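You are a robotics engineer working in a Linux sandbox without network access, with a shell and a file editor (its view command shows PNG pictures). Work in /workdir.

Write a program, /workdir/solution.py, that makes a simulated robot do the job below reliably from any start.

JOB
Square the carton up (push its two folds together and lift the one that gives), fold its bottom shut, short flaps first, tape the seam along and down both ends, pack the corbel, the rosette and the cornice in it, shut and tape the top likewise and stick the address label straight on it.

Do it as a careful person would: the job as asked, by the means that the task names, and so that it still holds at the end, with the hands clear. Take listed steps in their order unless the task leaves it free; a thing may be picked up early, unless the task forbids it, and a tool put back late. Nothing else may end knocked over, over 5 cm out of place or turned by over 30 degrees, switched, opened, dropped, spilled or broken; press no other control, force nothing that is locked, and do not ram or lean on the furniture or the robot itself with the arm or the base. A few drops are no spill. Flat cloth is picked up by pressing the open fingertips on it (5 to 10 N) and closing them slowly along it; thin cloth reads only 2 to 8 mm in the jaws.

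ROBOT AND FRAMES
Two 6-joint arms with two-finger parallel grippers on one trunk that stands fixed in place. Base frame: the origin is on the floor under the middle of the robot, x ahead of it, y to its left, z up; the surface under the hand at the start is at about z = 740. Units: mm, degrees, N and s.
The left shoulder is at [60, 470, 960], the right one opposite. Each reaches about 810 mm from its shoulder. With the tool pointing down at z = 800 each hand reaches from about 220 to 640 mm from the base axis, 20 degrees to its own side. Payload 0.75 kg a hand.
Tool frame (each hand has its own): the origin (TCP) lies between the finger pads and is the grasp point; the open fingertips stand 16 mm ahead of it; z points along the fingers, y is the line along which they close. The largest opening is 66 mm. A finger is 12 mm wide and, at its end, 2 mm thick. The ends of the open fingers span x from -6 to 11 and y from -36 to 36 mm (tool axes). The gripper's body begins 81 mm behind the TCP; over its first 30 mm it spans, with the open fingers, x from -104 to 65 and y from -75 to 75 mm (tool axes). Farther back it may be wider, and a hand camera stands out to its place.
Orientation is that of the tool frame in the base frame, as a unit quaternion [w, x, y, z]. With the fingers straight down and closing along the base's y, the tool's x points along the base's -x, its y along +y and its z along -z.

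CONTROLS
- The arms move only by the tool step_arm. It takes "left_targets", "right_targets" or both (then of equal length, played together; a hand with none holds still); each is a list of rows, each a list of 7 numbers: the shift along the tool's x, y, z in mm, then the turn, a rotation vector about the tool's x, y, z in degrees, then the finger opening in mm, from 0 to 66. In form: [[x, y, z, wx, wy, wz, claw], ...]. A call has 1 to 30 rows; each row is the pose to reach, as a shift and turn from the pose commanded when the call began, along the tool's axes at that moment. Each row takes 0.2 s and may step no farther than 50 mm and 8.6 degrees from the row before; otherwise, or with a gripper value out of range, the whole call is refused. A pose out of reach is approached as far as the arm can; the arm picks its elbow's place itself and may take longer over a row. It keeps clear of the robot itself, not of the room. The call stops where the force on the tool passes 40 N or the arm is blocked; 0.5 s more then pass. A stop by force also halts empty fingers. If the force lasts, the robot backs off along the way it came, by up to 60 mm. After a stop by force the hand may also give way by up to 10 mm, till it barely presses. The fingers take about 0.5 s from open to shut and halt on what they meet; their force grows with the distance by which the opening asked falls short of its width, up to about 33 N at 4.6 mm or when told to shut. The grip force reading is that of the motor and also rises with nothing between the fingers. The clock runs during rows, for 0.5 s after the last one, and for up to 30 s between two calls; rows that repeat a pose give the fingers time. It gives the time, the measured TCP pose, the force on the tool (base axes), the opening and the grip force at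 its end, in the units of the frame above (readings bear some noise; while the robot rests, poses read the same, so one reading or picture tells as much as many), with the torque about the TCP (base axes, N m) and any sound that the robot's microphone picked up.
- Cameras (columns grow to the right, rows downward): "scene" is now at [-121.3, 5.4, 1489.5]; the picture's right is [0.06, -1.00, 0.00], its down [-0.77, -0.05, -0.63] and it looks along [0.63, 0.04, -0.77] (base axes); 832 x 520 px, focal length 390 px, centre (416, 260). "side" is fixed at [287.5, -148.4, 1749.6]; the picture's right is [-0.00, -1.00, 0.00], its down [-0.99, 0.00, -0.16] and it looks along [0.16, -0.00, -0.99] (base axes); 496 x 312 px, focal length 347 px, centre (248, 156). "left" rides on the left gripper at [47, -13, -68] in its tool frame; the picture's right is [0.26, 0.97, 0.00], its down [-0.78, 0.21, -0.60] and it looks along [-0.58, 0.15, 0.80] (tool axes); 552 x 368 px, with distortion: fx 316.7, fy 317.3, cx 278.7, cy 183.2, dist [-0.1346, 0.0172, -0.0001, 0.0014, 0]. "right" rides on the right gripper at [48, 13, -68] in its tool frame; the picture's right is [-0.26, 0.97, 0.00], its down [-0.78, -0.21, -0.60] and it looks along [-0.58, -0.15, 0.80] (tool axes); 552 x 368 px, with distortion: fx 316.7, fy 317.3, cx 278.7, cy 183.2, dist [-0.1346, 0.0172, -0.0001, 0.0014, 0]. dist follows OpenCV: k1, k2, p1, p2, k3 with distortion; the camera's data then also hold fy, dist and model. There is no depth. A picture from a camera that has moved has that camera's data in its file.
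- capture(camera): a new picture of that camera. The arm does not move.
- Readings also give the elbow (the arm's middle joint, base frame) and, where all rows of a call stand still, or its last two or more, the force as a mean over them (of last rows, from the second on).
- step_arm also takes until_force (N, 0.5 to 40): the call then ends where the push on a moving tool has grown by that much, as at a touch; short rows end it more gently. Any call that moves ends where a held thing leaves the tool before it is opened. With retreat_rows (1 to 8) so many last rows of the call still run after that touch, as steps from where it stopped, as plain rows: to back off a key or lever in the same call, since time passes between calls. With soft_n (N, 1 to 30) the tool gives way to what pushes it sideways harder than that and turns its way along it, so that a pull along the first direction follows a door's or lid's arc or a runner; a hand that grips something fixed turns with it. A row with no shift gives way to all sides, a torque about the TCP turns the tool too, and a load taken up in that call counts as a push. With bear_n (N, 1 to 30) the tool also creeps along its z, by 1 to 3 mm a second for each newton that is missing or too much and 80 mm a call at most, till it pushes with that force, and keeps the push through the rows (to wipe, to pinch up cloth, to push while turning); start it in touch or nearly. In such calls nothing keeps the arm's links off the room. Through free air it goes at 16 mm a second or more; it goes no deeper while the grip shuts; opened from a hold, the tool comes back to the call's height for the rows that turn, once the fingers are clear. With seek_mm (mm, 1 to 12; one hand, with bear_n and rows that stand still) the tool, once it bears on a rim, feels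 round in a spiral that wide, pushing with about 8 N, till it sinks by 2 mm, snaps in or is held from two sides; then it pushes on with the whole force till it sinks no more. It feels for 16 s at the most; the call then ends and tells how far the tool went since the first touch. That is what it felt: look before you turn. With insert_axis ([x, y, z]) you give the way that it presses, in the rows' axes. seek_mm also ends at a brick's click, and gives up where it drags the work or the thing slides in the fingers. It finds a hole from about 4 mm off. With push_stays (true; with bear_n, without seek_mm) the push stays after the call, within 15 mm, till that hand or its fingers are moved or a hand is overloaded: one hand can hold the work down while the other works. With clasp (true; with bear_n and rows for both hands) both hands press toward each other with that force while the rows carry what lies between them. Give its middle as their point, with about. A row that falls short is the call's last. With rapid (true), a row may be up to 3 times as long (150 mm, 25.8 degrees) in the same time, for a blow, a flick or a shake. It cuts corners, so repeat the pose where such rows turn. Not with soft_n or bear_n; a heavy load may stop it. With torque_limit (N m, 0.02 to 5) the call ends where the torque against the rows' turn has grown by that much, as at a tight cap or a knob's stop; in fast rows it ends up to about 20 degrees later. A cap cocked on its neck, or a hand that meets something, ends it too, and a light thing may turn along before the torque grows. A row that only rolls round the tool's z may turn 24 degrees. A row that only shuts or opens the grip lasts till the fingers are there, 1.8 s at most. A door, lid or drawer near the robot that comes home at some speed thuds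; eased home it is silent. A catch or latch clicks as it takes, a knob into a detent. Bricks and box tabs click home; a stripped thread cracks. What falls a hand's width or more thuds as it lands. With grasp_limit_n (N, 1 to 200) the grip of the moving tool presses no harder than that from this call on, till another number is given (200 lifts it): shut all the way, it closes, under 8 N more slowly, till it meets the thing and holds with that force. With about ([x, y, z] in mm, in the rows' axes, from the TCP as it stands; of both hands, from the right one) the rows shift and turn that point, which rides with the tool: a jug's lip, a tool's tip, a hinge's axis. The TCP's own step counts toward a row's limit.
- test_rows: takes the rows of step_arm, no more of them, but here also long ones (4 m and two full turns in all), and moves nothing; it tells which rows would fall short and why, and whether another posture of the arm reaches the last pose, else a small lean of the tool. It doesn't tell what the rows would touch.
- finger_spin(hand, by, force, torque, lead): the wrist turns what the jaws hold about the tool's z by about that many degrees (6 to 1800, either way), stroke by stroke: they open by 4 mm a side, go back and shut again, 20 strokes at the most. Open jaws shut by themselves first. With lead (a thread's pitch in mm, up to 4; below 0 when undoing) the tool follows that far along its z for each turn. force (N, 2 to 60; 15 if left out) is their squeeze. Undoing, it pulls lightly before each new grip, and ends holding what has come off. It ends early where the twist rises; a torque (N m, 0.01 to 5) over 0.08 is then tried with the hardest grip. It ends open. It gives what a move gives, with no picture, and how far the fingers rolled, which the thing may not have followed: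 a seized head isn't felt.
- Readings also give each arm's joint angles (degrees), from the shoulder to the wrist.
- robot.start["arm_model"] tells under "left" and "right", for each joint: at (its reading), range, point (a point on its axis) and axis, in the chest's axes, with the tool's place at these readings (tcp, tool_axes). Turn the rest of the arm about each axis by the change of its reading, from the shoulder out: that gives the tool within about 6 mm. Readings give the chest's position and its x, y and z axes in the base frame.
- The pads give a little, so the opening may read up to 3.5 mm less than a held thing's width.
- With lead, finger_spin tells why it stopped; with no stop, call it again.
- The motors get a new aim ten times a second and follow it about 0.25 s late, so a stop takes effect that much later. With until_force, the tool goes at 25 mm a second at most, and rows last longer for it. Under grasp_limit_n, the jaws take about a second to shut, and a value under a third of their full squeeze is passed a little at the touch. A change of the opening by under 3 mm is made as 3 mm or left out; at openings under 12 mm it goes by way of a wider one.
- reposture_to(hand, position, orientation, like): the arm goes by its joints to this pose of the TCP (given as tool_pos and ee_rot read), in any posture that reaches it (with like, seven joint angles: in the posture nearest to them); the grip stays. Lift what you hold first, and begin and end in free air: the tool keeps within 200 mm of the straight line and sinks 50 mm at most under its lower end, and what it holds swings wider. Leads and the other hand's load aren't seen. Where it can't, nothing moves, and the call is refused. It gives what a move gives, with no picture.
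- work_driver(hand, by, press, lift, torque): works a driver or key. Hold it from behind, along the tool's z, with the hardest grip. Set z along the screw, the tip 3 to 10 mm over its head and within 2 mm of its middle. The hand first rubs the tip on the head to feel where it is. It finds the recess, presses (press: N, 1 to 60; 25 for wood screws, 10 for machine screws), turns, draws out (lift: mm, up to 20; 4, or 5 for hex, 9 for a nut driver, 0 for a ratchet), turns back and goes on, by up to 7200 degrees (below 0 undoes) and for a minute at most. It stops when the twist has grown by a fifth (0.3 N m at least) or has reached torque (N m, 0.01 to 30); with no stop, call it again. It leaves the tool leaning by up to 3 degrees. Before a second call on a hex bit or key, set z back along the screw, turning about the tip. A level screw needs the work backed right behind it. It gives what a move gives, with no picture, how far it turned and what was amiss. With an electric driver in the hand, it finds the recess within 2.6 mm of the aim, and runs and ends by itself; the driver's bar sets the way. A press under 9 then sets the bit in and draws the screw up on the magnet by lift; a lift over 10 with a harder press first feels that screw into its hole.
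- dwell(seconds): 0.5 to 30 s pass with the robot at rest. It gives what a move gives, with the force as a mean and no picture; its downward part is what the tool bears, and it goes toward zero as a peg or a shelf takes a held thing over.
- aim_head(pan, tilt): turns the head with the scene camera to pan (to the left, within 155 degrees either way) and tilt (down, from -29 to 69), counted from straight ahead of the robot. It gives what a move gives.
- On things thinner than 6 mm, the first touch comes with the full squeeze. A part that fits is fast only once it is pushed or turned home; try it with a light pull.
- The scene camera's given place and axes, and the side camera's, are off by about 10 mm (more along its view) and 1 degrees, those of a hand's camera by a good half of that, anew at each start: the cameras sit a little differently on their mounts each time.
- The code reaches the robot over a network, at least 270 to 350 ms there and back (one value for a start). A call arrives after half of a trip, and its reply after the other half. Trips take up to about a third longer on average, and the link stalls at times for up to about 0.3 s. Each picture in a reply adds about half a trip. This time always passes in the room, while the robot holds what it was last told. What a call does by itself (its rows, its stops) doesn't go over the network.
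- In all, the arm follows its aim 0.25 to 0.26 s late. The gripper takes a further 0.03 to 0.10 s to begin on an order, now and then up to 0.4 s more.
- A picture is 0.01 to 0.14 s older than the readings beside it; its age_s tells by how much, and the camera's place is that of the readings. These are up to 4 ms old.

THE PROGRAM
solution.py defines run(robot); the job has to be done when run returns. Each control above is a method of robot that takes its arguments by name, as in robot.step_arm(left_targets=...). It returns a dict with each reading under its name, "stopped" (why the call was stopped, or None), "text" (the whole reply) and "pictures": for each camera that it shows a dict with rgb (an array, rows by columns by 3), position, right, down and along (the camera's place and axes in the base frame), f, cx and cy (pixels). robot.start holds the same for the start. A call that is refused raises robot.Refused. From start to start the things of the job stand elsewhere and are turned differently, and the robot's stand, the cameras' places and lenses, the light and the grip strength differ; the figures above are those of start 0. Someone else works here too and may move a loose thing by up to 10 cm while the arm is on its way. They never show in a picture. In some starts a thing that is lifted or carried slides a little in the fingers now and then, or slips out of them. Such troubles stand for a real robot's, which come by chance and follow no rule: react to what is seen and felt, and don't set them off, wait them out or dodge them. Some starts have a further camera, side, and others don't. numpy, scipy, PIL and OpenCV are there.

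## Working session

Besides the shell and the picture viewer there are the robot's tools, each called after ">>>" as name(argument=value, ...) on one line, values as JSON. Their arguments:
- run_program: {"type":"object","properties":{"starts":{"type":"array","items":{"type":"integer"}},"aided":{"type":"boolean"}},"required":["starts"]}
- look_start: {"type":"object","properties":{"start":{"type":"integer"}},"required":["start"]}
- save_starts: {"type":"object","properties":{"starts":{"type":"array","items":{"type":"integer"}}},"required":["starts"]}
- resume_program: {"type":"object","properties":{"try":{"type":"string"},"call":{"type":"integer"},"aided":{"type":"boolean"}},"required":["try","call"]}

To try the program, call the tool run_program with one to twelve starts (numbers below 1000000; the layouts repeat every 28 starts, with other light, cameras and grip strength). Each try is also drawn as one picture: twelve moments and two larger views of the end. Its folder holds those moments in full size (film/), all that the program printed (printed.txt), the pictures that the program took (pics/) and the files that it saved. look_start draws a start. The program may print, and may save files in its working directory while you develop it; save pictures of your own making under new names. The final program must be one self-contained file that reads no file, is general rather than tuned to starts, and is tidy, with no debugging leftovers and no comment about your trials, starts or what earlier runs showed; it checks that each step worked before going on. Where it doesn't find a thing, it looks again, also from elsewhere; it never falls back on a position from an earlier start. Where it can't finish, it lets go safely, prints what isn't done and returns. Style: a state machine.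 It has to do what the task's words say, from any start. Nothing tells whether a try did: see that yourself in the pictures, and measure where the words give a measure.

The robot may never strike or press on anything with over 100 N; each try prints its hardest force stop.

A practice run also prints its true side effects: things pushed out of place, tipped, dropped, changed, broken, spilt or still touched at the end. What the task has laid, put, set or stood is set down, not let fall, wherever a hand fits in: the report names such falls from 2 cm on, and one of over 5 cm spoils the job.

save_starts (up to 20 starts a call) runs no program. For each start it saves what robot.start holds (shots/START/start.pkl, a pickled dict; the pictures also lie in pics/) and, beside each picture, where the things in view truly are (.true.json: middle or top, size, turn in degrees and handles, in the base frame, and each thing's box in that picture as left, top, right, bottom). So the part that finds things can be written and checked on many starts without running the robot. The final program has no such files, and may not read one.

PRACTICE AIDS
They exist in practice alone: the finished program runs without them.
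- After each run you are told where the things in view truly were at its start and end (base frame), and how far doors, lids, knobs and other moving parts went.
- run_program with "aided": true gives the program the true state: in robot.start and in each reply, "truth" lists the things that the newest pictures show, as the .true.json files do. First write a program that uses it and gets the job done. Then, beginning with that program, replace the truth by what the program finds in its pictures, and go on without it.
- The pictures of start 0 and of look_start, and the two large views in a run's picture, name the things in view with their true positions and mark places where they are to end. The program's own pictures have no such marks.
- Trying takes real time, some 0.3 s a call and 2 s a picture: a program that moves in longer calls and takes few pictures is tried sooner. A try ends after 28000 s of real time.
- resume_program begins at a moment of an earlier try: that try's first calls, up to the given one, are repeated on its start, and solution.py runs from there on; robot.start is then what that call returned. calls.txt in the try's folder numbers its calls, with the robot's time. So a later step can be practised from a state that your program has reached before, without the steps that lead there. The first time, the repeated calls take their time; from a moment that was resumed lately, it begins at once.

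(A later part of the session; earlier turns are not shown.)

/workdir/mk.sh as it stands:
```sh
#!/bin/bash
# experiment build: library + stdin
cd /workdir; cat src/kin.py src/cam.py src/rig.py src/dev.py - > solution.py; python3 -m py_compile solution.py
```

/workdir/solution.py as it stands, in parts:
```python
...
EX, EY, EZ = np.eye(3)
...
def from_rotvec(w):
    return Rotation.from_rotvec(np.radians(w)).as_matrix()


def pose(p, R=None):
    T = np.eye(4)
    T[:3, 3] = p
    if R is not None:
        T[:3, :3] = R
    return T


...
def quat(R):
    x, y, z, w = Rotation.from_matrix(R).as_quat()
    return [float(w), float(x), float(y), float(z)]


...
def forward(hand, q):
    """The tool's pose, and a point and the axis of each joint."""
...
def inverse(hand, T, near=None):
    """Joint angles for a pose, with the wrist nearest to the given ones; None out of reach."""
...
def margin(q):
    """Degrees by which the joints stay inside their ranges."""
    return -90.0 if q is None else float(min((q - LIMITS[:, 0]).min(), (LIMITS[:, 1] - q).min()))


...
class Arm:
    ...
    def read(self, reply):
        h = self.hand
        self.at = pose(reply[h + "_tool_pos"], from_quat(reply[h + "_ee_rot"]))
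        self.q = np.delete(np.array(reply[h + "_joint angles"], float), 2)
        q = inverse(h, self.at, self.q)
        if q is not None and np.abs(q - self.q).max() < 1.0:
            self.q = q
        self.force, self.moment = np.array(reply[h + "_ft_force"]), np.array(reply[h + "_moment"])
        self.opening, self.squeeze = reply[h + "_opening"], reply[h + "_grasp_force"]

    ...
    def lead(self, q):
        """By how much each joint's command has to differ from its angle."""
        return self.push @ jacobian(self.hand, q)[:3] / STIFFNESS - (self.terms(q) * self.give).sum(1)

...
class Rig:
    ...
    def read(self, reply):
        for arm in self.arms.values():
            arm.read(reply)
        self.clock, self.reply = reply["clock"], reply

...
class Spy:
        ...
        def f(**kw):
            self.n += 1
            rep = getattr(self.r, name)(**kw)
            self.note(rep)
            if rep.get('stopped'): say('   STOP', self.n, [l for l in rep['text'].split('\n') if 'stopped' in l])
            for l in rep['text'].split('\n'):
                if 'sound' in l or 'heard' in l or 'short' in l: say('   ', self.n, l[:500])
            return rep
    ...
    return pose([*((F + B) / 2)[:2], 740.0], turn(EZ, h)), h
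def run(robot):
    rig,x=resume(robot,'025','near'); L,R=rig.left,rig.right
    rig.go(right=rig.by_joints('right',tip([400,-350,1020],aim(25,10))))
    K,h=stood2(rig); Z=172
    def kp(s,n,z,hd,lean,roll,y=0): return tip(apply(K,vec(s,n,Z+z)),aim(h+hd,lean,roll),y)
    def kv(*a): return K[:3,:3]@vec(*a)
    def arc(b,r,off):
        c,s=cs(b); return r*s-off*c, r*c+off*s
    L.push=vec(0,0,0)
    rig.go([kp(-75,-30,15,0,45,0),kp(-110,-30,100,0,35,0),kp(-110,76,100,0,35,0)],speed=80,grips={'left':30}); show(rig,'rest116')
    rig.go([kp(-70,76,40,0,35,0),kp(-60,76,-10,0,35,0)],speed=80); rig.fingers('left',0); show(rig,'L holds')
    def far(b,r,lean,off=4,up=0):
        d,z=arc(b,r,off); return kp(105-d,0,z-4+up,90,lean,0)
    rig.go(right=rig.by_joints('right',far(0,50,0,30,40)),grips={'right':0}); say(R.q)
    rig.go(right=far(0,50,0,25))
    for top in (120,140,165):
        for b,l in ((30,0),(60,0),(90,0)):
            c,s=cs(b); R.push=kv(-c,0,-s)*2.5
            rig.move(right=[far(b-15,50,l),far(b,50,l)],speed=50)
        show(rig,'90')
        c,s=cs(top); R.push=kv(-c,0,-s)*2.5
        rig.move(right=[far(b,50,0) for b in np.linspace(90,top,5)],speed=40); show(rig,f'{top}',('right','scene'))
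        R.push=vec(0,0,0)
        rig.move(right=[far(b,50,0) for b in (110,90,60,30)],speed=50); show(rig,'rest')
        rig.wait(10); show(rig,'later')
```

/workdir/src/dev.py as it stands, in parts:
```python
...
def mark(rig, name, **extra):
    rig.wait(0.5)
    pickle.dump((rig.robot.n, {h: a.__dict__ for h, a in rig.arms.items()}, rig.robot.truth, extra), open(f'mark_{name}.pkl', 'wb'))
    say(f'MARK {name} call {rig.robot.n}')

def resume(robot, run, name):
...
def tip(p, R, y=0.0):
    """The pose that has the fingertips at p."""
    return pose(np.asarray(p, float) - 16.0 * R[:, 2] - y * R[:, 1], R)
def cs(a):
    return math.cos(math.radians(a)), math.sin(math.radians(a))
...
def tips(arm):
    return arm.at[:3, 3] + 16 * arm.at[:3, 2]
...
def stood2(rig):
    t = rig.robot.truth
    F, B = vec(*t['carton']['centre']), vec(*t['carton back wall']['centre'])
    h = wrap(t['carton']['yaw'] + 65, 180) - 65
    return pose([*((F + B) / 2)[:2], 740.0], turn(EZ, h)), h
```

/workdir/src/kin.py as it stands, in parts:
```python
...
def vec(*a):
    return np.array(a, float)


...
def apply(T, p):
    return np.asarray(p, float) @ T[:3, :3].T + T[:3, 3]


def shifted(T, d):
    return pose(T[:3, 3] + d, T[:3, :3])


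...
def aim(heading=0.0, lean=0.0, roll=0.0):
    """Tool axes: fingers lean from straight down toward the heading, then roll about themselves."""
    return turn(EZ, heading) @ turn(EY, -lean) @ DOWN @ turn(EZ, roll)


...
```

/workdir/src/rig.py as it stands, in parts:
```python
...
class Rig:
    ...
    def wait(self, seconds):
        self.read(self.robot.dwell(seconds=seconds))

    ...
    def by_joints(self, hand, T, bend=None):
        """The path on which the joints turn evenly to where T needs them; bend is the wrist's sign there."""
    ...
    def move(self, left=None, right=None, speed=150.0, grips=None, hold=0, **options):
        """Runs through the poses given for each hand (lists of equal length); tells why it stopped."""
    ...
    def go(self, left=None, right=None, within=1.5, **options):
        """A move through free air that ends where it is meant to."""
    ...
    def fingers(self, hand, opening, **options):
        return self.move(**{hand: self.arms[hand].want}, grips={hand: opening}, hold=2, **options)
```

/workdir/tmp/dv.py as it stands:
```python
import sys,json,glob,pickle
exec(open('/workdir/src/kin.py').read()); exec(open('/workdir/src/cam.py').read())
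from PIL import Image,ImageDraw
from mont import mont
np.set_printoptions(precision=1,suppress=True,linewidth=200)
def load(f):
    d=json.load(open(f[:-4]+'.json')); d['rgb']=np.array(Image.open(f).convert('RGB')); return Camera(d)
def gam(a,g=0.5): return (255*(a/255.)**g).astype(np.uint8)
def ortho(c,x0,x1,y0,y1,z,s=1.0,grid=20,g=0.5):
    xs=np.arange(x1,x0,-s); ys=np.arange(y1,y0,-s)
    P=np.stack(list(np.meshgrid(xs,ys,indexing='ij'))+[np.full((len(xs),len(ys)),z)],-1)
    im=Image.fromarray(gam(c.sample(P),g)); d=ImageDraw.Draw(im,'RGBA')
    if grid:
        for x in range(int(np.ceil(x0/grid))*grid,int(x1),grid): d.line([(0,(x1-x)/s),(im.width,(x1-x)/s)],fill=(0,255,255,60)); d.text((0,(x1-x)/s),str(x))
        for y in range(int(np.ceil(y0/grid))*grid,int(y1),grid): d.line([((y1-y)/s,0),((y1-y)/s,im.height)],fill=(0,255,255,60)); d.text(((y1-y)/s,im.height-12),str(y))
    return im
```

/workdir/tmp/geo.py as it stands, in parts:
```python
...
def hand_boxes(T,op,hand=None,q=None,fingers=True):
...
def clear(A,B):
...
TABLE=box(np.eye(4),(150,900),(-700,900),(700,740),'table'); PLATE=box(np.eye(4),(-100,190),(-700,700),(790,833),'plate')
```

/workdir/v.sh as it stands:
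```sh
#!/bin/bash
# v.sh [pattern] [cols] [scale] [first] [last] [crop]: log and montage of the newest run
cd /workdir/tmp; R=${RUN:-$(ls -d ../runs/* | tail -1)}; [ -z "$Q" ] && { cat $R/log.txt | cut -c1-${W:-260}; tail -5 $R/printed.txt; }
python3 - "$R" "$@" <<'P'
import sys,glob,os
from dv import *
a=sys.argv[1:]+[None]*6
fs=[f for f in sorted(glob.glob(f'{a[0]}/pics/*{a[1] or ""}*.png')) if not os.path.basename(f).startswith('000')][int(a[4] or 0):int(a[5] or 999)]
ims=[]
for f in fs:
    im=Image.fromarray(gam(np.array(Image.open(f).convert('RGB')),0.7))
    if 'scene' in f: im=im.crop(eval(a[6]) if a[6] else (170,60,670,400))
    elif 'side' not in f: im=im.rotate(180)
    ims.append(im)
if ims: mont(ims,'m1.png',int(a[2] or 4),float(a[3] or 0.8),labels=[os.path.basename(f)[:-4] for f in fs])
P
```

```bash
cd /workdir; cat > tmp/dry.py <<'E'
"""dry.py RUN MARK : kinematic dry run of solution.py (reach, singularities, hand-hand / table / plate clearance)."""
import sys, pickle, glob, os, runpy
sys.path.insert(0,'/workdir/tmp')
from geo import *
import geo
os.chdir('/workdir/tmp')
S=runpy.run_path('/workdir/solution.py')
class Fake:
    class Refused(Exception): pass
    def __init__(s,q,told,op,truth):
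        s.q,s.told,s.op,s.truth,s.n,s.t=q,told,op,truth,0,0.0
        s.start=s.rep()
    def rep(s):
        r=dict(clock=s.t,stopped=None,text='',truth=s.truth)
        for h in s.q:
            T=forward(h,s.q[h])[0]
            r.update({h+'_tool_pos':T[:3,3],h+'_ee_rot':quat(T[:3,:3]),h+'_joint angles':np.insert(s.q[h],2,0),h+'_ft_force':np.zeros(3),h+'_moment':np.zeros(3),h+'_opening':s.op[h],h+'_grasp_force':0})
        return r
    def step_arm(s,left_targets=None,right_targets=None,**kw):
        s.n+=1; rows={h:r for h,r in (('left',left_targets),('right',right_targets)) if r}
        base=dict(s.told); worst={}
        def note(k,v,txt):
            if k not in worst or v<worst[k][0]: worst[k]=(v,txt)
        N=len(next(iter(rows.values())))
        for i in range(N):
            for h,r in rows.items():
                T=base[h]@pose(r[i][:3],from_rotvec(r[i][3:6])); s.told[h]=T; s.op[h]=r[i][6]
                qc=inverse(h,T,s.q[h])
                if qc is None: note(h+'reach',0,f'{h} UNREACHABLE {T[:3,3]}'); continue
                a=ARMS.get(h); q=qc-(a.lead(qc) if a is not None else 0)
                if abs(q[4])<12: note(h+'q5',abs(q[4]),f'{h} q5 {q}')
                if np.abs(q-s.q[h]).max()>22: note(h+'dq',-np.abs(q-s.q[h]).max(),f'{h} jump {s.q[h]}->{q}')
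                if margin(qc)<3: note(h+'m',margin(qc),f'{h} margin {qc}')
                s.q[h]=q
            if i%3==0 or i==N-1:
                B={h:hand_boxes(forward(h,s.q[h])[0],s.op[h],h,s.q[h]) for h in s.q}
                if np.linalg.norm(s.told['left'][:3,3]-s.told['right'][:3,3])<450:
                    c=clear(B['left'],B['right'])
                    if c[0]<15: note('hh',c[0],f'hands {c}')
                for h in rows:
                    if s.told[h][2,3]<960:
                        c=clear([b for b in B[h] if not b[2].startswith('fing') and b[2]!='upper'],[TABLE,PLATE])
                        if c[0]<12: note(h+'tb',c[0],f'{h} {c}')
        s.t+=0.2*N+0.9
        for v,txt in worst.values(): print(f'  call {s.n}:',txt)
        return s.rep()
    def dwell(s,seconds): s.n+=1; s.t+=seconds; return s.rep()
    def aim_head(s,**k): s.n+=1; return s.rep()
    def capture(s,camera):
        s.n+=1; return dict(s.rep(),pictures={camera:dict(rgb=np.zeros((2,2,3),np.uint8),right=EX,down=EY,along=EZ,position=EX,f=1,cx=1,cy=1)})
ARMS={}
G=S['run'].__globals__
_init=G['Rig'].__init__
def init(self,robot):
    _init(self,robot); ARMS.update(self.arms)
G['Rig'].__init__=init
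def say(*a):
    if os.environ.get('V'): print(*a)
G['say']=say
def show(rig,tag,cams=()): print(f'{rig.robot.r.n} {tag}',rig.left.q,rig.right.q)
G['show']=show
n,arms,truth,extra=pickle.load(open(glob.glob(f'/workdir/runs/{sys.argv[1]}*/mark_{sys.argv[2]}.pkl')[0],'rb'))
F=Fake({h:a['q'].copy() for h,a in arms.items()},{h:a['told'].copy() for h,a in arms.items()},{h:a['opening'] for h,a in arms.items()},list(truth.values()))
try: S['run'](F)
except G['Trouble'] as e:
    import traceback; print('TROUBLE',e,[f.lineno-open('/workdir/solution.py').read().split('\n').index('def run(robot):') for f in traceback.extract_tb(e.__traceback__) if f.name=='run'],{h:a.q_want for h,a in ARMS.items()})
print('time',round(F.t))
E
python3 tmp/dry.py 025 near
```

```text
TROUBLE the left hand cannot reach [310. -35. 938.] [10] {'left': array([  63.1,   21.1,   99.5, -174. ,  -11.1,  173.1]), 'right': array([ 18.8,  -6.6, 102.8,   1.1,  73.8,  -6.4])}
time 4
```

```bash
cd /workdir
cat > tmp/run.py <<'E'
def run(robot):
    rig,x=resume(robot,'025','down'); L,R=rig.left,rig.right
    K,h=stood2(rig); Z=172
    def kp(s,n,z,hd,lean,roll,y=0): return tip(apply(K,vec(s,n,Z+z)),aim(h+hd,lean,roll),y)
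    def kv(*a): return K[:3,:3]@vec(*a)
    def arc(b,r,off):
        c,s=cs(b); return r*s-off*c, r*c+off*s
    rig.fingers('right',30); rig.move(right=[shifted(R.want,vec(0,0,40)),tip(tips(R)+vec(0,0,110),aim(25,15,-90))],speed=80); 
    def far(b,r,lean,off=4,up=0):
        d,z=arc(b,r,off); return kp(105-d,0,z-4+up,90,lean,0)
    rig.go(right=rig.by_joints('right',far(0,50,0,30,45)),grips={'right':0})
    rig.go(rig.by_joints('left',kp(-90,-78,90,0,32,0)),speed=120,grips={'left':40}); show(rig,'over')
    rig.go(kp(-55,-78,-10,0,32,0),speed=80); rig.fingers('left',0); show(rig,'L holds')
    rig.go(right=far(0,50,0,30))
    for top in (120,140,165):
        for b,l in ((30,0),(60,0),(90,0)):
            c,s=cs(b); R.push=kv(-c,0,-s)*2.5
            rig.move(right=[far(b-15,50,l),far(b,50,l)],speed=50)
        show(rig,'90')
        c,s=cs(top); R.push=kv(-c,0,-s)*2.5
        rig.move(right=[far(b,50,0) for b in np.linspace(90,top,5)],speed=40); show(rig,f'{top}',('right','scene'))
        R.push=vec(0,0,0)
        rig.move(right=[far(b,50,0) for b in (110,90,60,30)],speed=50); show(rig,'rest')
        rig.wait(10); show(rig,'later')
E
./mk.sh < tmp/run.py; python3 tmp/dry.py 025 down
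```

```text
TROUBLE the left hand cannot reach [ 270.  -42. 1016.] [12] {'left': array([  30.4,  -19.6,  120.4, -162.2,  -54. ,  143.1]), 'right': array([33.2, 18.1, 73.4,  0. , 88.5,  9.2])}
time 8
```

```bash
cd /workdir; sed -i "s/rig.by_joints('left',kp(-90,-78,90,0,32,0))/rig.by_joints('left',kp(-90,-78,90,0,32,0),1)/" tmp/run.py; sed -i "s/    rig.go(rig.by_joints('left',kp(-90,-78,90/    rig.go(rig.by_joints('left',tip([300,200,1060],aim(-60,20)),1))\n&/" tmp/run.py; ./mk.sh < tmp/run.py; python3 tmp/dry.py 025 down
```

```text
  call 4: left q5 [ 36.9 -16.9 113.2 -89.4   2.5  74.1]
6 over [68.1 18.1 79.8 -1.4 50.1  2.7] [33.2 18.1 73.4 -0.  88.5  9.2]
8 L holds [67.9 29.9 80.7 -1.7 37.5  2.9] [33.2 18.1 73.4 -0.  88.5  9.2]
12 90 [67.9 29.9 80.7 -1.7 37.5  2.9] [42.9 24.8 80.6  0.  74.6 18.9]
13 120 [67.9 29.9 80.7 -1.7 37.5  2.9] [42.4 26.  83.6  0.  70.3 18.4]
14 rest [67.9 29.9 80.7 -1.7 37.5  2.9] [39.6 21.3 78.  -0.  80.7 15.6]
15 later [67.9 29.9 80.7 -1.7 37.5  2.9] [39.6 21.3 78.  -0.  80.7 15.6]
18 90 [67.9 29.9 80.7 -1.7 37.5  2.9] [42.9 24.8 80.6  0.  74.6 18.9]
19 140 [67.9 29.9 80.7 -1.7 37.5  2.9] [41.2 26.5 85.8 -0.  67.7 17.2]
20 rest [67.9 29.9 80.7 -1.7 37.5  2.9] [39.6 21.3 78.  -0.  80.7 15.6]
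21 later [67.9 29.9 80.7 -1.7 37.5  2.9] [39.6 21.3 78.  -0.  80.7 15.6]
24 90 [67.9 29.9 80.7 -1.7 37.5  2.9] [42.9 24.8 80.6  0.  74.6 18.9]
25 165 [67.9 29.9 80.7 -1.7 37.5  2.9] [39.  26.4 88.3 -0.  65.3 15. ]
26 rest [67.9 29.9 80.7 -1.7 37.5  2.9] [39.6 21.3 78.  -0.  80.7 15.6]
27 later [67.9 29.9 80.7 -1.7 37.5  2.9] [39.6 21.3 78.  -0.  80.7 15.6]
time 90
```

>>> resume_program(try="runs/025_start15", call=109, aided=true)

```text
start 15: the program ran to its end; ended at 295 s after 55 calls; force stops 0; side effects: sample carton is still touched; sample carton front bottom is still touched; sample carton left bottom is still touched; picture: runs/029_start15/film.png
truly, at the start (base frame, mm): corbel middle [631.0, -51.0, 765.0], turned -94.0 degrees; carton inside top [398.0, -140.0, 818.0], turned -90.0 degrees; rosette middle [560.0, 111.0, 751.0], turned -10.0 degrees; cornice middle [644.0, -221.0, 757.0], turned -154.0 degrees; address label middle [635.0, -365.0, 815.0], turned -90.0 degrees; mould stock middle [485.0, 760.0, 811.0], turned -90.0 degrees; mould slipper middle [405.0, 560.0, 800.0], turned -90.0 degrees; zinc cornice profile middle [485.0, 820.0, 794.0], turned -90.0 degrees; carton back bottom flap middle [354.0, -290.0, 751.0], turned to 0.0 degrees (shut 90.0, open 0.0); carton back wall middle [440.0, -290.0, 751.0], turned to 178.0 degrees (shut 90.0, open 0.0); packing piece middle [420.0, 880.0, 805.0], turned -90.0 degrees; carton back top flap middle [526.0, -290.0, 751.0], turned to 0.0 degrees (shut 90.0, open 0.0); red tape gun middle [449.0, -521.0, 769.0], turned 2.0 degrees; carton front bottom flap middle [354.0, -140.0, 742.0], turned to 0.0 degrees (shut 90.0, open 0.0); red pillar middle [455.0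, 360.0, 784.0], turned -90.0 degrees; carton left bottom flap middle [358.0, -110.0, 748.0], turned to 0.0 degrees (shut 90.0, open 0.0)
truly, at the end (base frame, mm): carton middle [304.0, -130.0, 864.0], turned -65.0 degrees; corbel middle [631.0, -51.0, 765.0], turned -94.0 degrees; carton inside top [373.0, -98.0, 906.0], turned -65.0 degrees; rosette middle [560.0, 111.0, 751.0], turned -10.0 degrees; cornice middle [644.0, -221.0, 757.0], turned -154.0 degrees; address label middle [635.0, -365.0, 815.0], turned -90.0 degrees; carton front bottom flap middle [305.0, -129.0, 950.0], turned to 2.8 degrees (shut 90.0, open 0.0); carton right bottom flap middle [403.0, -160.0, 910.0], turned to 86.8 degrees (shut 90.0, open 0.0); carton left bottom flap middle [345.0, -36.0, 906.0], turned to 92.8 degrees (shut 90.0, open 0.0); carton left wall middle [329.0, -1.0, 864.0], turned to 89.5 degrees (shut 90.0, open 0.0); carton right wall middle [419.0, -195.0, 864.0], turned to 89.5 degrees (shut 90.0, open 0.0); carton back bottom flap middle [444.0, -66.0, 950.0], turned to 0.2 degrees (shut 90.0, open 0.0); carton front top flap middle [306.0, -129.0, 778.0], turned to 3.7 degrees (shut 90.0, open 0.0); carton back wall middle [444.0, -66.0, 864.0], turned to 90.5 degrees (shut 90.0, open 0.0); carton left top flap middle [329.0, -1.0, 781.0], turned to 0.0 degrees (shut 90.0, open 0.0); carton right top flap middle [419.0, -195.0, 782.0], turned to -0.0 degrees (shut 90.0, open 0.0)
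truly, parts that move: carton back bottom flap turns from 90 (shut) to 0 (open) degrees: 0 at the start, 0 to 0.2 on the way, 0.2 at the end; carton back wall turns from 90 (shut) to 0 (open) degrees: 178 at the start, 90.3 to 178 on the way, 90.5 at the end; carton back top flap turns from 90 (shut) to 0 (open) degrees: 0 at the start, -0.1 to 0.2 on the way, 0.2 at the end; carton front bottom flap turns from 90 (shut) to 0 (open) degrees: 0 at the start, -3.5 to 2.9 on the way, 2.8 at the end; carton left bottom flap turns from 90 (shut) to 0 (open) degrees: 0 at the start, 0 to 97.3 on the way, 92.8 at the end; carton right wall turns from 90 (shut) to 0 (open) degrees: 83.4 at the start, 82.2 to 89.7 on the way, 89.5 at the end; carton right top flap turns from 90 (shut) to 0 (open) degrees: -0 at the start, -0 to -0 on the way, -0 at the end; carton right bottom flap turns from 90 (shut) to 0 (open) degrees: -0 at the start, -0 to 157.1 on the way, 86.8 at the end
```

```bash
cd /workdir; ./v.sh "" 4 0.7 0
```

```text
#122 over: c[308, -123, 864] y-66.0 t90 L=82 B=98 R=82 b[40 -0 -4 0 ] t[0 -0 1 0? ]  | l e[ 0 -1 -1] F[  5 -15   2] r e[ 3 -1  1] F[-2 -2  0]
#128 L holds: c[303, -131, 864] y-67.0 t90 L=87 B=93 R=87 b[97 -0 2 0 ] t[0 -0? 3 0 ]  | l e[1 0 2] F[ 2 -4 14] r e[ 3 -1  1] F[-1 -1  0]
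#135 90: c[305, -130, 864] y-65.0 t90 L=90 B=90 R=90 b[93 83 3 0 ] t[0 -0 3 0? ]  | l e[2 0 2] F[ 1 -3 12] r e[ 2 -3  3] F[2 0 8]
#138 120: c[305, -130, 864] y-65.0 t90 L=90 B=90 R=90 b[93 116 3 0 ] t[0? -0 4 -0 ]  | l e[1 0 2] F[ 2 -3 13] r e[ 1 -2  3] F[0 2 7]
#140 rest: c[304, -130, 864] y-65.0 t90 L=90 B=90 R=90 b[93 62 3 0 ] t[0 -0 4 -0? ]  | l e[0 0 2] F[ 2 -2 13] r e[-1  1  2] F[ 3  2 -4]
#142 later: c[304, -130, 864] y-65.0 t90 L=90 B=90 R=90 b[93 62 3 0 ] t[0 -0 4 -0? ]  | l e[0 0 2] F[ 1 -1 13] r e[0 1 6] F[ 3  2 -4]
#146 90: c[304, -130, 864] y-65.0 t90 L=90 B=90 R=90 b[93 86 3 0 ] t[0 -0 4 -0? ]  | l e[0 0 2] F[ 1 -1 12] r e[-1  0  1] F[0 0 5]
#149 140: c[304, -130, 864] y-65.0 t90 L=90 B=90 R=90 b[93 134 3 0 ] t[0? -0 4 -0 ]  | l e[0 0 2] F[ 1 -2 12] r e[-2  1  4] F[0 3 6]
#151 rest: c[304, -130, 864] y-65.0 t90 L=90 B=90 R=90 b[93 73 3 0 ] t[0 -0 4 -0? ]  | l e[0 0 2] F[ 1 -1 12] r e[0 1 2] F[ 1  1 -6]
#153 later: c[304, -130, 864] y-65.0 t90 L=90 B=90 R=90 b[93 73 3 0 ] t[0 -0 4 -0? ]  | l e[0 0 2] F[ 0 -1 13] r e[1 1 6] F[ 3  2 -3]
#157 90: c[304, -130, 864] y-65.0 t90 L=90 B=90 R=90 b[93 86 3 0 ] t[0 -0 4 -0? ]  | l e[0 0 2] F[ 1 -1 12] r e[-2 -1  1] F[0 0 5]
#160 165: c[304, -130, 864] y-65.0 t90 L=90 B=90 R=90 b[93 157 3 0 ] t[0? -0 4 0 ]  | l e[0 0 2] F[ 2 -2 13] r e[-2  5  6] F[4 7 6]
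#162 rest: c[304, -130, 864] y-65.0 t90 L=90 B=90 R=90 b[93 87 3 0 ] t[0 -0 4 0? ]  | l e[0 0 2] F[ 0  1 12] r e[-2 -1  2] F[ 2  1 -4]
#164 later: c[304, -130, 864] y-65.0 t90 L=90 B=90 R=90 b[93 87 3 0 ] t[0 -0 4 0? ]  | l e[0 0 2] F[ 0 -1 12] r e[-1 -1  5] F[ 4  3 -2]
```

```bash
cd /workdir
cat > tmp/run.py <<'E'
def run(robot):
    rig,x=resume(robot,'025','down'); L,R=rig.left,rig.right
    K,h=stood2(rig); Z=172
    def kp(s,n,z,hd,lean,roll,y=0): return tip(apply(K,vec(s,n,Z+z)),aim(h+hd,lean,roll),y)
    def kv(*a): return K[:3,:3]@vec(*a)
    def arc(b,r,off):
        c,s=cs(b); return r*s-off*c, r*c+off*s
    def near(b,r,off):
        d,z=arc(b,r,off); return kp(-105+d,-76.5,z-4,0,32,0)
    rig.go(rig.by_joints('left',tip([300,200,1060],aim(-60,20)),1),grips={'left':44})
    rig.go(rig.by_joints('left',near(10,65,40))); rig.go(near(20,55,20)); show(rig,'over',('left','scene'))
    for bs in ((40,55),(70,85),(97,)):
        c,s=cs(bs[-1]); L.push=kv(c,0,-s)*2.5; R.push=kv(-2,0,0)
        rig.move([near(b,52,3) for b in bs],R.want,speed=50); show(rig,f'near{bs[-1]}')
    R.push=vec(0,0,0); rig.fingers('right',30)
    rig.fingers('left',0); show(rig,'L holds',('left','scene'))
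    rig.move(right=[shifted(R.want,vec(0,0,40)),tip(tips(R)+vec(0,0,105),aim(25,15,-90))],speed=80); 
    show(rig,'R off'); K,h=stood2(rig)
    def far(b,r,off=4,up=0):
        d,z=arc(b,r,off); return kp(105-d,0,z-4+up,90,0,0)
    rig.go(right=rig.by_joints('right',far(0,50,30,45)),grips={'right':0})
    rig.go(right=far(0,50,25))
    for bs in ((15,30,45),(60,75,90),(105,120,135),(150,165)):
        c,s=cs(bs[1]); R.push=kv(-c,0,-s)*2.5
        rig.move(right=[far(b,50) for b in bs],speed=70)
    show(rig,'over'); R.push=vec(0,0,0)
    rig.move(right=[far(b,50) for b in (140,110,90,60)],speed=70); show(rig,'rest')
    def plus(b,r,off=6,up=0):
        d,z=arc(b,r,off); return kp(65,75-d,z+up,90,10,0)
    rig.go(right=[kp(65,20,95,90,10,0),plus(0,45,30,48),plus(0,45,25)],speed=100); show(rig,'plus0')
    for bs in ((15,30),(45,60),(75,90)):
        c,s=cs(bs[1]); R.push=kv(0,-c,-s)*3
        rig.move(right=[plus(b,45,3) for b in bs],speed=50); show(rig,f'plus{bs[1]}')
    R.push=vec(0,0,-8); rig.move(right=R.want,hold=2); show(rig,'press',('right','scene'))
    L.push=vec(0,0,0); rig.fingers('left',50); show(rig,'open')
    def minus(b,r,off=3,up=0):
        d,z=arc(b,r,off); return kp(-50,-75+d+25,z+up,0,32,0)
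    rig.go([shifted(L.want,kv(0,0,55)),minus(0,50,12)],speed=80)
    for bs in ((15,30),(45,60),(75,90)):
        c,s=cs(bs[1]); L.push=kv(0,c,-s)*3
        rig.move([minus(b,50,3) for b in bs],speed=50); show(rig,f'minus{bs[1]}')
    L.push=vec(0,0,-10); rig.move(L.want,hold=2); R.push=vec(0,0,0)
    rig.go(right=shifted(R.want,kv(30,0,60))); rig.go(right=rig.by_joints('right',tip([400,-400,1000],aim(10,0))))
    show(rig,'shut',('left','scene'))
    mark(rig,'shut')
E
./mk.sh < tmp/run.py; python3 tmp/dry.py 025 down
```

```text
  call 1: left q5 [ 36.9 -16.9 113.2 -89.4   2.5  74.1]
4 over [67.9 16.7 89.  -1.5 42.4  2.8] [ 44.8  45.2  46.5  -0.   88.  -70.2]
5 near55 [67.8 25.8 79.9 -1.4 42.4  2.5] [ 44.9  45.6  46.1  -0.   88.2 -70.2]
6 near85 [67.7 29.3 79.  -1.4 39.8  2.6] [ 44.9  45.6  46.1  -0.   88.2 -70.2]
7 near97 [67.7 30.1 79.8 -1.5 38.1  2.6] [ 44.9  45.6  46.1  -0.   88.2 -70.2]
9 L holds [67.7 30.1 79.8 -1.5 38.1  2.6] [ 44.8  45.6  46.1  -0.   88.2 -70.2]
10 R off [67.7 30.1 79.8 -1.5 38.1  2.6] [ 47.   30.9  53.7  -5.6  81.6 -67.9]
16 over [67.7 30.1 79.8 -1.5 38.1  2.6] [39.  26.4 88.3 -0.  65.3 15. ]
17 rest [67.7 30.1 79.8 -1.5 38.1  2.6] [41.9 23.1 78.5 -0.  78.4 17.9]
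18 plus0 [67.7 30.1 79.8 -1.5 38.1  2.6] [39.7 36.4 52.9 -2.7 81.1 15.9]
19 plus30 [67.7 30.1 79.8 -1.5 38.1  2.6] [41.1 26.1 71.3 -3.1 73.1 17.8]
20 plus60 [67.7 30.1 79.8 -1.5 38.1  2.6] [41.7 23.1 78.9 -3.3 68.4 18.7]
21 plus90 [67.7 30.1 79.8 -1.5 38.1  2.6] [42.  22.9 83.7 -3.4 63.9 19.3]
22 press [67.7 30.1 79.8 -1.5 38.1  2.6] [42.  22.9 83.8 -3.4 64.  19.3]
23 open [67.7 30.1 79.8 -1.5 38.1  2.6] [42.  22.9 83.8 -3.4 64.  19.3]
25 minus30 [62.  28.  72.9  2.9 47.2 -5.4] [42.  22.9 83.8 -3.4 64.  19.3]
  call 26: hands (11, 'mount', 'rail')
26 minus60 [59.7 29.1 74.4  4.7 44.7 -8.7] [42.  22.9 83.8 -3.4 64.  19.3]
  call 27: hands (3, 'mount', 'rail')
27 minus90 [ 58.8  30.7  76.6   5.8  41.  -10.6] [42.  22.9 83.8 -3.4 64.  19.3]
  call 28: hands (3, 'mount', 'rail')
  call 29: hands (8, 'mount', 'rail')
30 shut [ 58.8  30.7  76.7   5.8  41.1 -10.6] [ 11.6  -1.8 100.6  -0.   81.2   1.6]
time 65
```

```bash
cd /workdir; sed -i "s/kp(65,/kp(76,/g; s/kp(-50,-75+d/kp(-60,-75+d/" tmp/run.py; ./mk.sh < tmp/run.py; python3 tmp/dry.py 025 down | grep call
```

```text
  call 1: left q5 [ 36.9 -16.9 113.2 -89.4   2.5  74.1]
```

>>> resume_program(try="runs/025_start15", call=109, aided=true)

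```text
start 15: the program ran to its end; ended at 276 s after 69 calls; force stops 0; side effects: sample carton is still touched; sample carton left bottom is still touched; sample carton front bottom is still touched; picture: runs/030_start15/film.png
truly, at the start (base frame, mm): corbel middle [631.0, -51.0, 765.0], turned -94.0 degrees; carton inside top [398.0, -140.0, 818.0], turned -90.0 degrees; rosette middle [560.0, 111.0, 751.0], turned -10.0 degrees; cornice middle [644.0, -221.0, 757.0], turned -154.0 degrees; address label middle [635.0, -365.0, 815.0], turned -90.0 degrees; mould stock middle [485.0, 760.0, 811.0], turned -90.0 degrees; mould slipper middle [405.0, 560.0, 800.0], turned -90.0 degrees; zinc cornice profile middle [485.0, 820.0, 794.0], turned -90.0 degrees; carton back bottom flap middle [354.0, -290.0, 751.0], turned to 0.0 degrees (shut 90.0, open 0.0); carton back wall middle [440.0, -290.0, 751.0], turned to 178.0 degrees (shut 90.0, open 0.0); packing piece middle [420.0, 880.0, 805.0], turned -90.0 degrees; carton back top flap middle [526.0, -290.0, 751.0], turned to 0.0 degrees (shut 90.0, open 0.0); red tape gun middle [449.0, -521.0, 769.0], turned 2.0 degrees; carton front bottom flap middle [354.0, -140.0, 742.0], turned to 0.0 degrees (shut 90.0, open 0.0); red pillar middle [455.0, 360.0, 784.0], turned -90.0 degrees; carton left bottom flap middle [358.0, -110.0, 748.0], turned to 0.0 degrees (shut 90.0, open 0.0)
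truly, at the end (base frame, mm): carton middle [313.0, -104.0, 864.0], turned -90.0 degrees; corbel middle [631.0, -51.0, 765.0], turned -94.0 degrees; rosette middle [560.0, 111.0, 751.0], turned -10.0 degrees; cornice middle [644.0, -221.0, 757.0], turned -154.0 degrees; address label middle [635.0, -365.0, 815.0], turned -90.0 degrees; carton left bottom flap middle [389.0, -36.0, 899.0], turned to 103.5 degrees (shut 90.0, open 0.0); carton front bottom flap middle [321.0, -103.0, 950.0], turned to 12.9 degrees (shut 90.0, open 0.0); carton left wall middle [390.0, 1.0, 863.0], turned to 88.8 degrees (shut 90.0, open 0.0); carton right bottom flap middle [390.0, -174.0, 915.0], turned to 83.0 degrees (shut 90.0, open 0.0); carton back bottom flap middle [457.0, -106.0, 950.0], turned to 13.9 degrees (shut 90.0, open 0.0); carton front top flap middle [307.0, -106.0, 779.0], turned to -9.4 degrees (shut 90.0, open 0.0); carton left top flap middle [390.0, 0.0, 781.0], turned to 0.0 degrees (shut 90.0, open 0.0); carton back wall middle [466.0, -107.0, 865.0], turned to 91.2 degrees (shut 90.0, open 0.0); carton right wall middle [389.0, -213.0, 866.0], turned to 88.8 degrees (shut 90.0, open 0.0); carton back top flap middle [464.0, -109.0, 779.0], turned to 3.9 degrees (shut 90.0, open 0.0); carton right top flap middle [390.0, -214.0, 784.0], turned to -0.7 degrees (shut 90.0, open 0.0)
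truly, parts that move: carton back bottom flap turns from 90 (shut) to 0 (open) degrees: 0 at the start, -0.1 to 31.7 on the way, 13.9 at the end; carton back wall turns from 90 (shut) to 0 (open) degrees: 178 at the start, 87.5 to 178 on the way, 91.2 at the end; carton back top flap turns from 90 (shut) to 0 (open) degrees: 0 at the start, -6.9 to 3.9 on the way, 3.9 at the end; carton front bottom flap turns from 90 (shut) to 0 (open) degrees: 0 at the start, -18.3 to 24.7 on the way, 12.9 at the end; carton left bottom flap turns from 90 (shut) to 0 (open) degrees: 0 at the start, 0 to 103.5 on the way, 103.5 at the end; carton right bottom flap turns from 90 (shut) to 0 (open) degrees: -0 at the start, -0 to 150.2 on the way, 83 at the end; carton right wall turns from 90 (shut) to 0 (open) degrees: 82.3 at the start, 82.1 to 92.5 on the way, 88.8 at the end; carton left wall turns from 90 (shut) to 0 (open) degrees: 82.3 at the start, 82.1 to 92.4 on the way, 88.8 at the end
```

```bash
cd /workdir; ./v.sh "" 5 0.55 0
```

```text
#122 over: c[307, -121, 865] y-66.0 t89 L=82 B=98 R=82 b[40 -0 -4 0 ] t[0 -0 0? 0 ]  | l e[-1  0  0] F[ 1 -4 -3] r e[0 0 4] F[4 5 0]
#124 near55: c[307, -128, 864] y-64.0 t88 L=86 B=94 R=86 b[59 -0 -2 -0 ] t[0? -0 0 0 ]  | l e[-1  0 -3] F[-4 13  2] r e[-6  6  7] F[-6 -7 -4]
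#126 near85: c[308, -131, 864] y-64.0 t88 L=87 B=93 R=87 b[90 -0 -2 -0 ] t[0 -0? 0 0 ]  | l e[ 1  1 -4] F[-4 10  4] r e[-6  6  7] F[-5 -7 -4]
#128 near97: c[308, -130, 864] y-64.0 t88 L=87 B=93 R=87 b[98 -0 -1 -0 ] t[0 -0? 0 0 ]  | l e[1 1 0] F[ 2 -1 11] r e[-6  7  7] F[-5 -6 -4]
#132 L holds: c[308, -130, 864] y-65.0 t89 L=87 B=93 R=87 b[97 -0 -4 -0 ] t[0 -0? 2 1 ]  | l e[1 1 0] F[ 1 -2 12] r e[-2  1  6] F[6 7 1]
#134 R off: c[308, -130, 864] y-65.0 t89 L=87 B=93 R=87 b[97 -0 -4 -0 ] t[0 -0? 2 1 ]  | l e[1 1 0] F[ 1 -2 11] r e[-2  2  3] F[12 13  5]
#144 over: c[310, -129, 864] y-63.0 t90 L=92 B=88 R=92 b[89 150 -4 1 ] t[0? -0 3 1 ]  | l e[ 2  2 -1] F[ 1 -3 10] r e[-5 14  5] F[ 4 12 10]
#146 rest: c[309, -129, 864] y-63.0 t90 L=92 B=88 R=92 b[89 82 -4 1 ] t[0 -0 3 1? ]  | l e[ 2  2 -1] F[ 0  0 12] r e[-1  0  0] F[ 1  1 -5]
#149 plus0: c[309, -129, 864] y-64.0 t90 L=92 B=88 R=92 b[89 81 -4 2 ] t[0 -0 3 1? ]  | l e[ 1  1 -1] F[ 0  0 11] r e[ 0 -1  0] F[14 11  2]
#151 plus30: c[294, -135, 863] y-67.0 t88 L=92 B=88 R=92 b[89 81 -3 19 ] t[0 -0 8 1? ]  | l e[-11  -4  -1] F[-2 -2  9] r e[ 3 -6  3] F[15  8  6]
#153 plus60: c[282, -139, 861] y-70.0 t87 L=92 B=88 R=92 b[89 81 -3 20 ] t[0 -0 14 1? ]  | l e[-22  -7  -3] F[-5 -3  6] r e[ 6 -6  3] F[15  8  6]
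#155 plus90: c[279, -140, 860] y-71.0 t88 L=92 B=88 R=92 b[89 81 -4 27 ] t[0 -0 18 1? ]  | l e[-23  -8  -4] F[-4 -3  5] r e[12 -5 12] F[14  8 12]
#158 press: c[272, -143, 860] y-72.0 t88 L=92 B=88 R=92 b[89 81 -5 27 ] t[0 -0? 18 0 ]  | l e[-29 -10  -4] F[-5 -3  6] r e[10 -6  1] F[12  5 11]
#160 open: c[277, -141, 861] y-76.0 t88 L=92 B=88 R=92 b[89 81 -18 28 ] t[0? -0 18 0 ]  | l e[-42 -15  -2] F[-9  2 -1] r e[ 13 -11  -1] F[12  2 11]
#166 minus30: c[276, -119, 864] y-83.0 t90 L=91 B=89 R=91 b[87 82 12 31 ] t[0 -1 7 -5? ]  | l e[-22 -11   4] F[-10  -1   6] r e[  8 -12  -3] F[ 8  0 10]
#168 minus60: c[277, -117, 863] y-84.0 t90 L=91 B=89 R=91 b[86 83 17 31 ] t[0 -1 7 -5? ]  | l e[-35 -20   7] F[-10  -5  13] r e[  9 -13  -3] F[ 8  1 11]
#170 minus90: c[278, -116, 864] y-84.0 t90 L=90 B=90 R=90 b[85 84 25 31 ] t[0 -1 6 -5? ]  | l e[-41 -26  16] F[-10  -4  20] r e[ 10 -14  -3] F[ 9  0 10]
#177 shut: c[312, -105, 864] y-90.0 t90 L=89 B=91 R=89 b[104 83 13 14 ] t[0 -1 -9 -5? ]  | l e[-17  -5 -13] F[-2 -4 15] r e[ 0  0 -1] F[-7 -1 -4]
MARK shut call 178
```

View /workdir/tmp/m1.png

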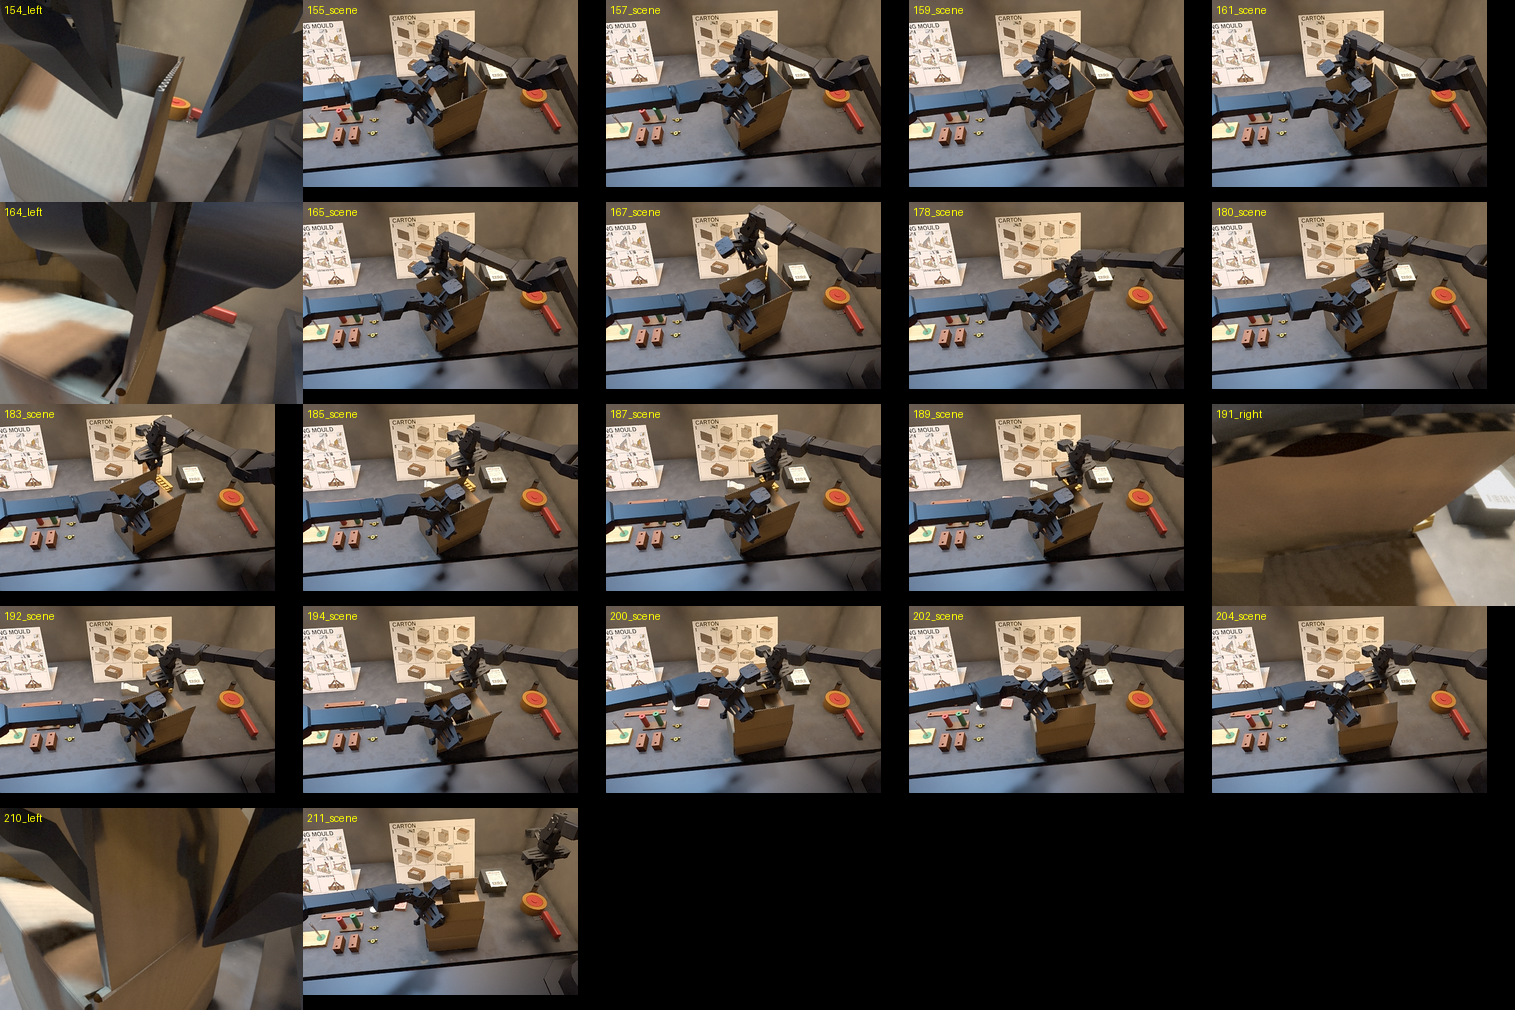

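```bash
cd /workdir; ls runs/009_start6/pics | grep png | tr '\n' ' '; sed -n '/^def run/,$p' runs/009_start6/solution.py; RUN=../runs/009_start6 Q=1 ./v.sh "" 3 0.8 0 9
```

```text
000_left.png 000_right.png 000_scene.png 000_side.png 011_left.png 015_left.png 017_left.png 020_left.png 023_left.png 024_scene.png 031_left.png def run(robot):
    rig=Rig(Spy(robot)); L,R=rig.left,rig.right
    rig.swing('left',pose([330,200,1080],aim(-90,50)))
    rig.robot.aim_head(pan=0,tilt=45)
    P=[370,-90,1000]
    rig.swing('right',pose(P,aim(0,0)))
    rig.go(right=pose(P,aim(0,0)),grips={'right':0})
    rig.go(left=pose([350,130,1050],aim(-90,60)))
    for ro in (0,45,90,135):
        rig.go(right=pose(P,aim(ro,0)),grips={'right':0 if ro<90 else 66}); show(rig,'r',('left',))
    rig.go(right=pose([100+300,-90,1000],aim(180,0))); show(rig,'r',('left','scene'))
    rig.go(left=pose([300,200,950],aim(-90,0)))
    rig.go(left=pose([300,200,900],aim(-100,30)));show(rig,'r',('left',))
```

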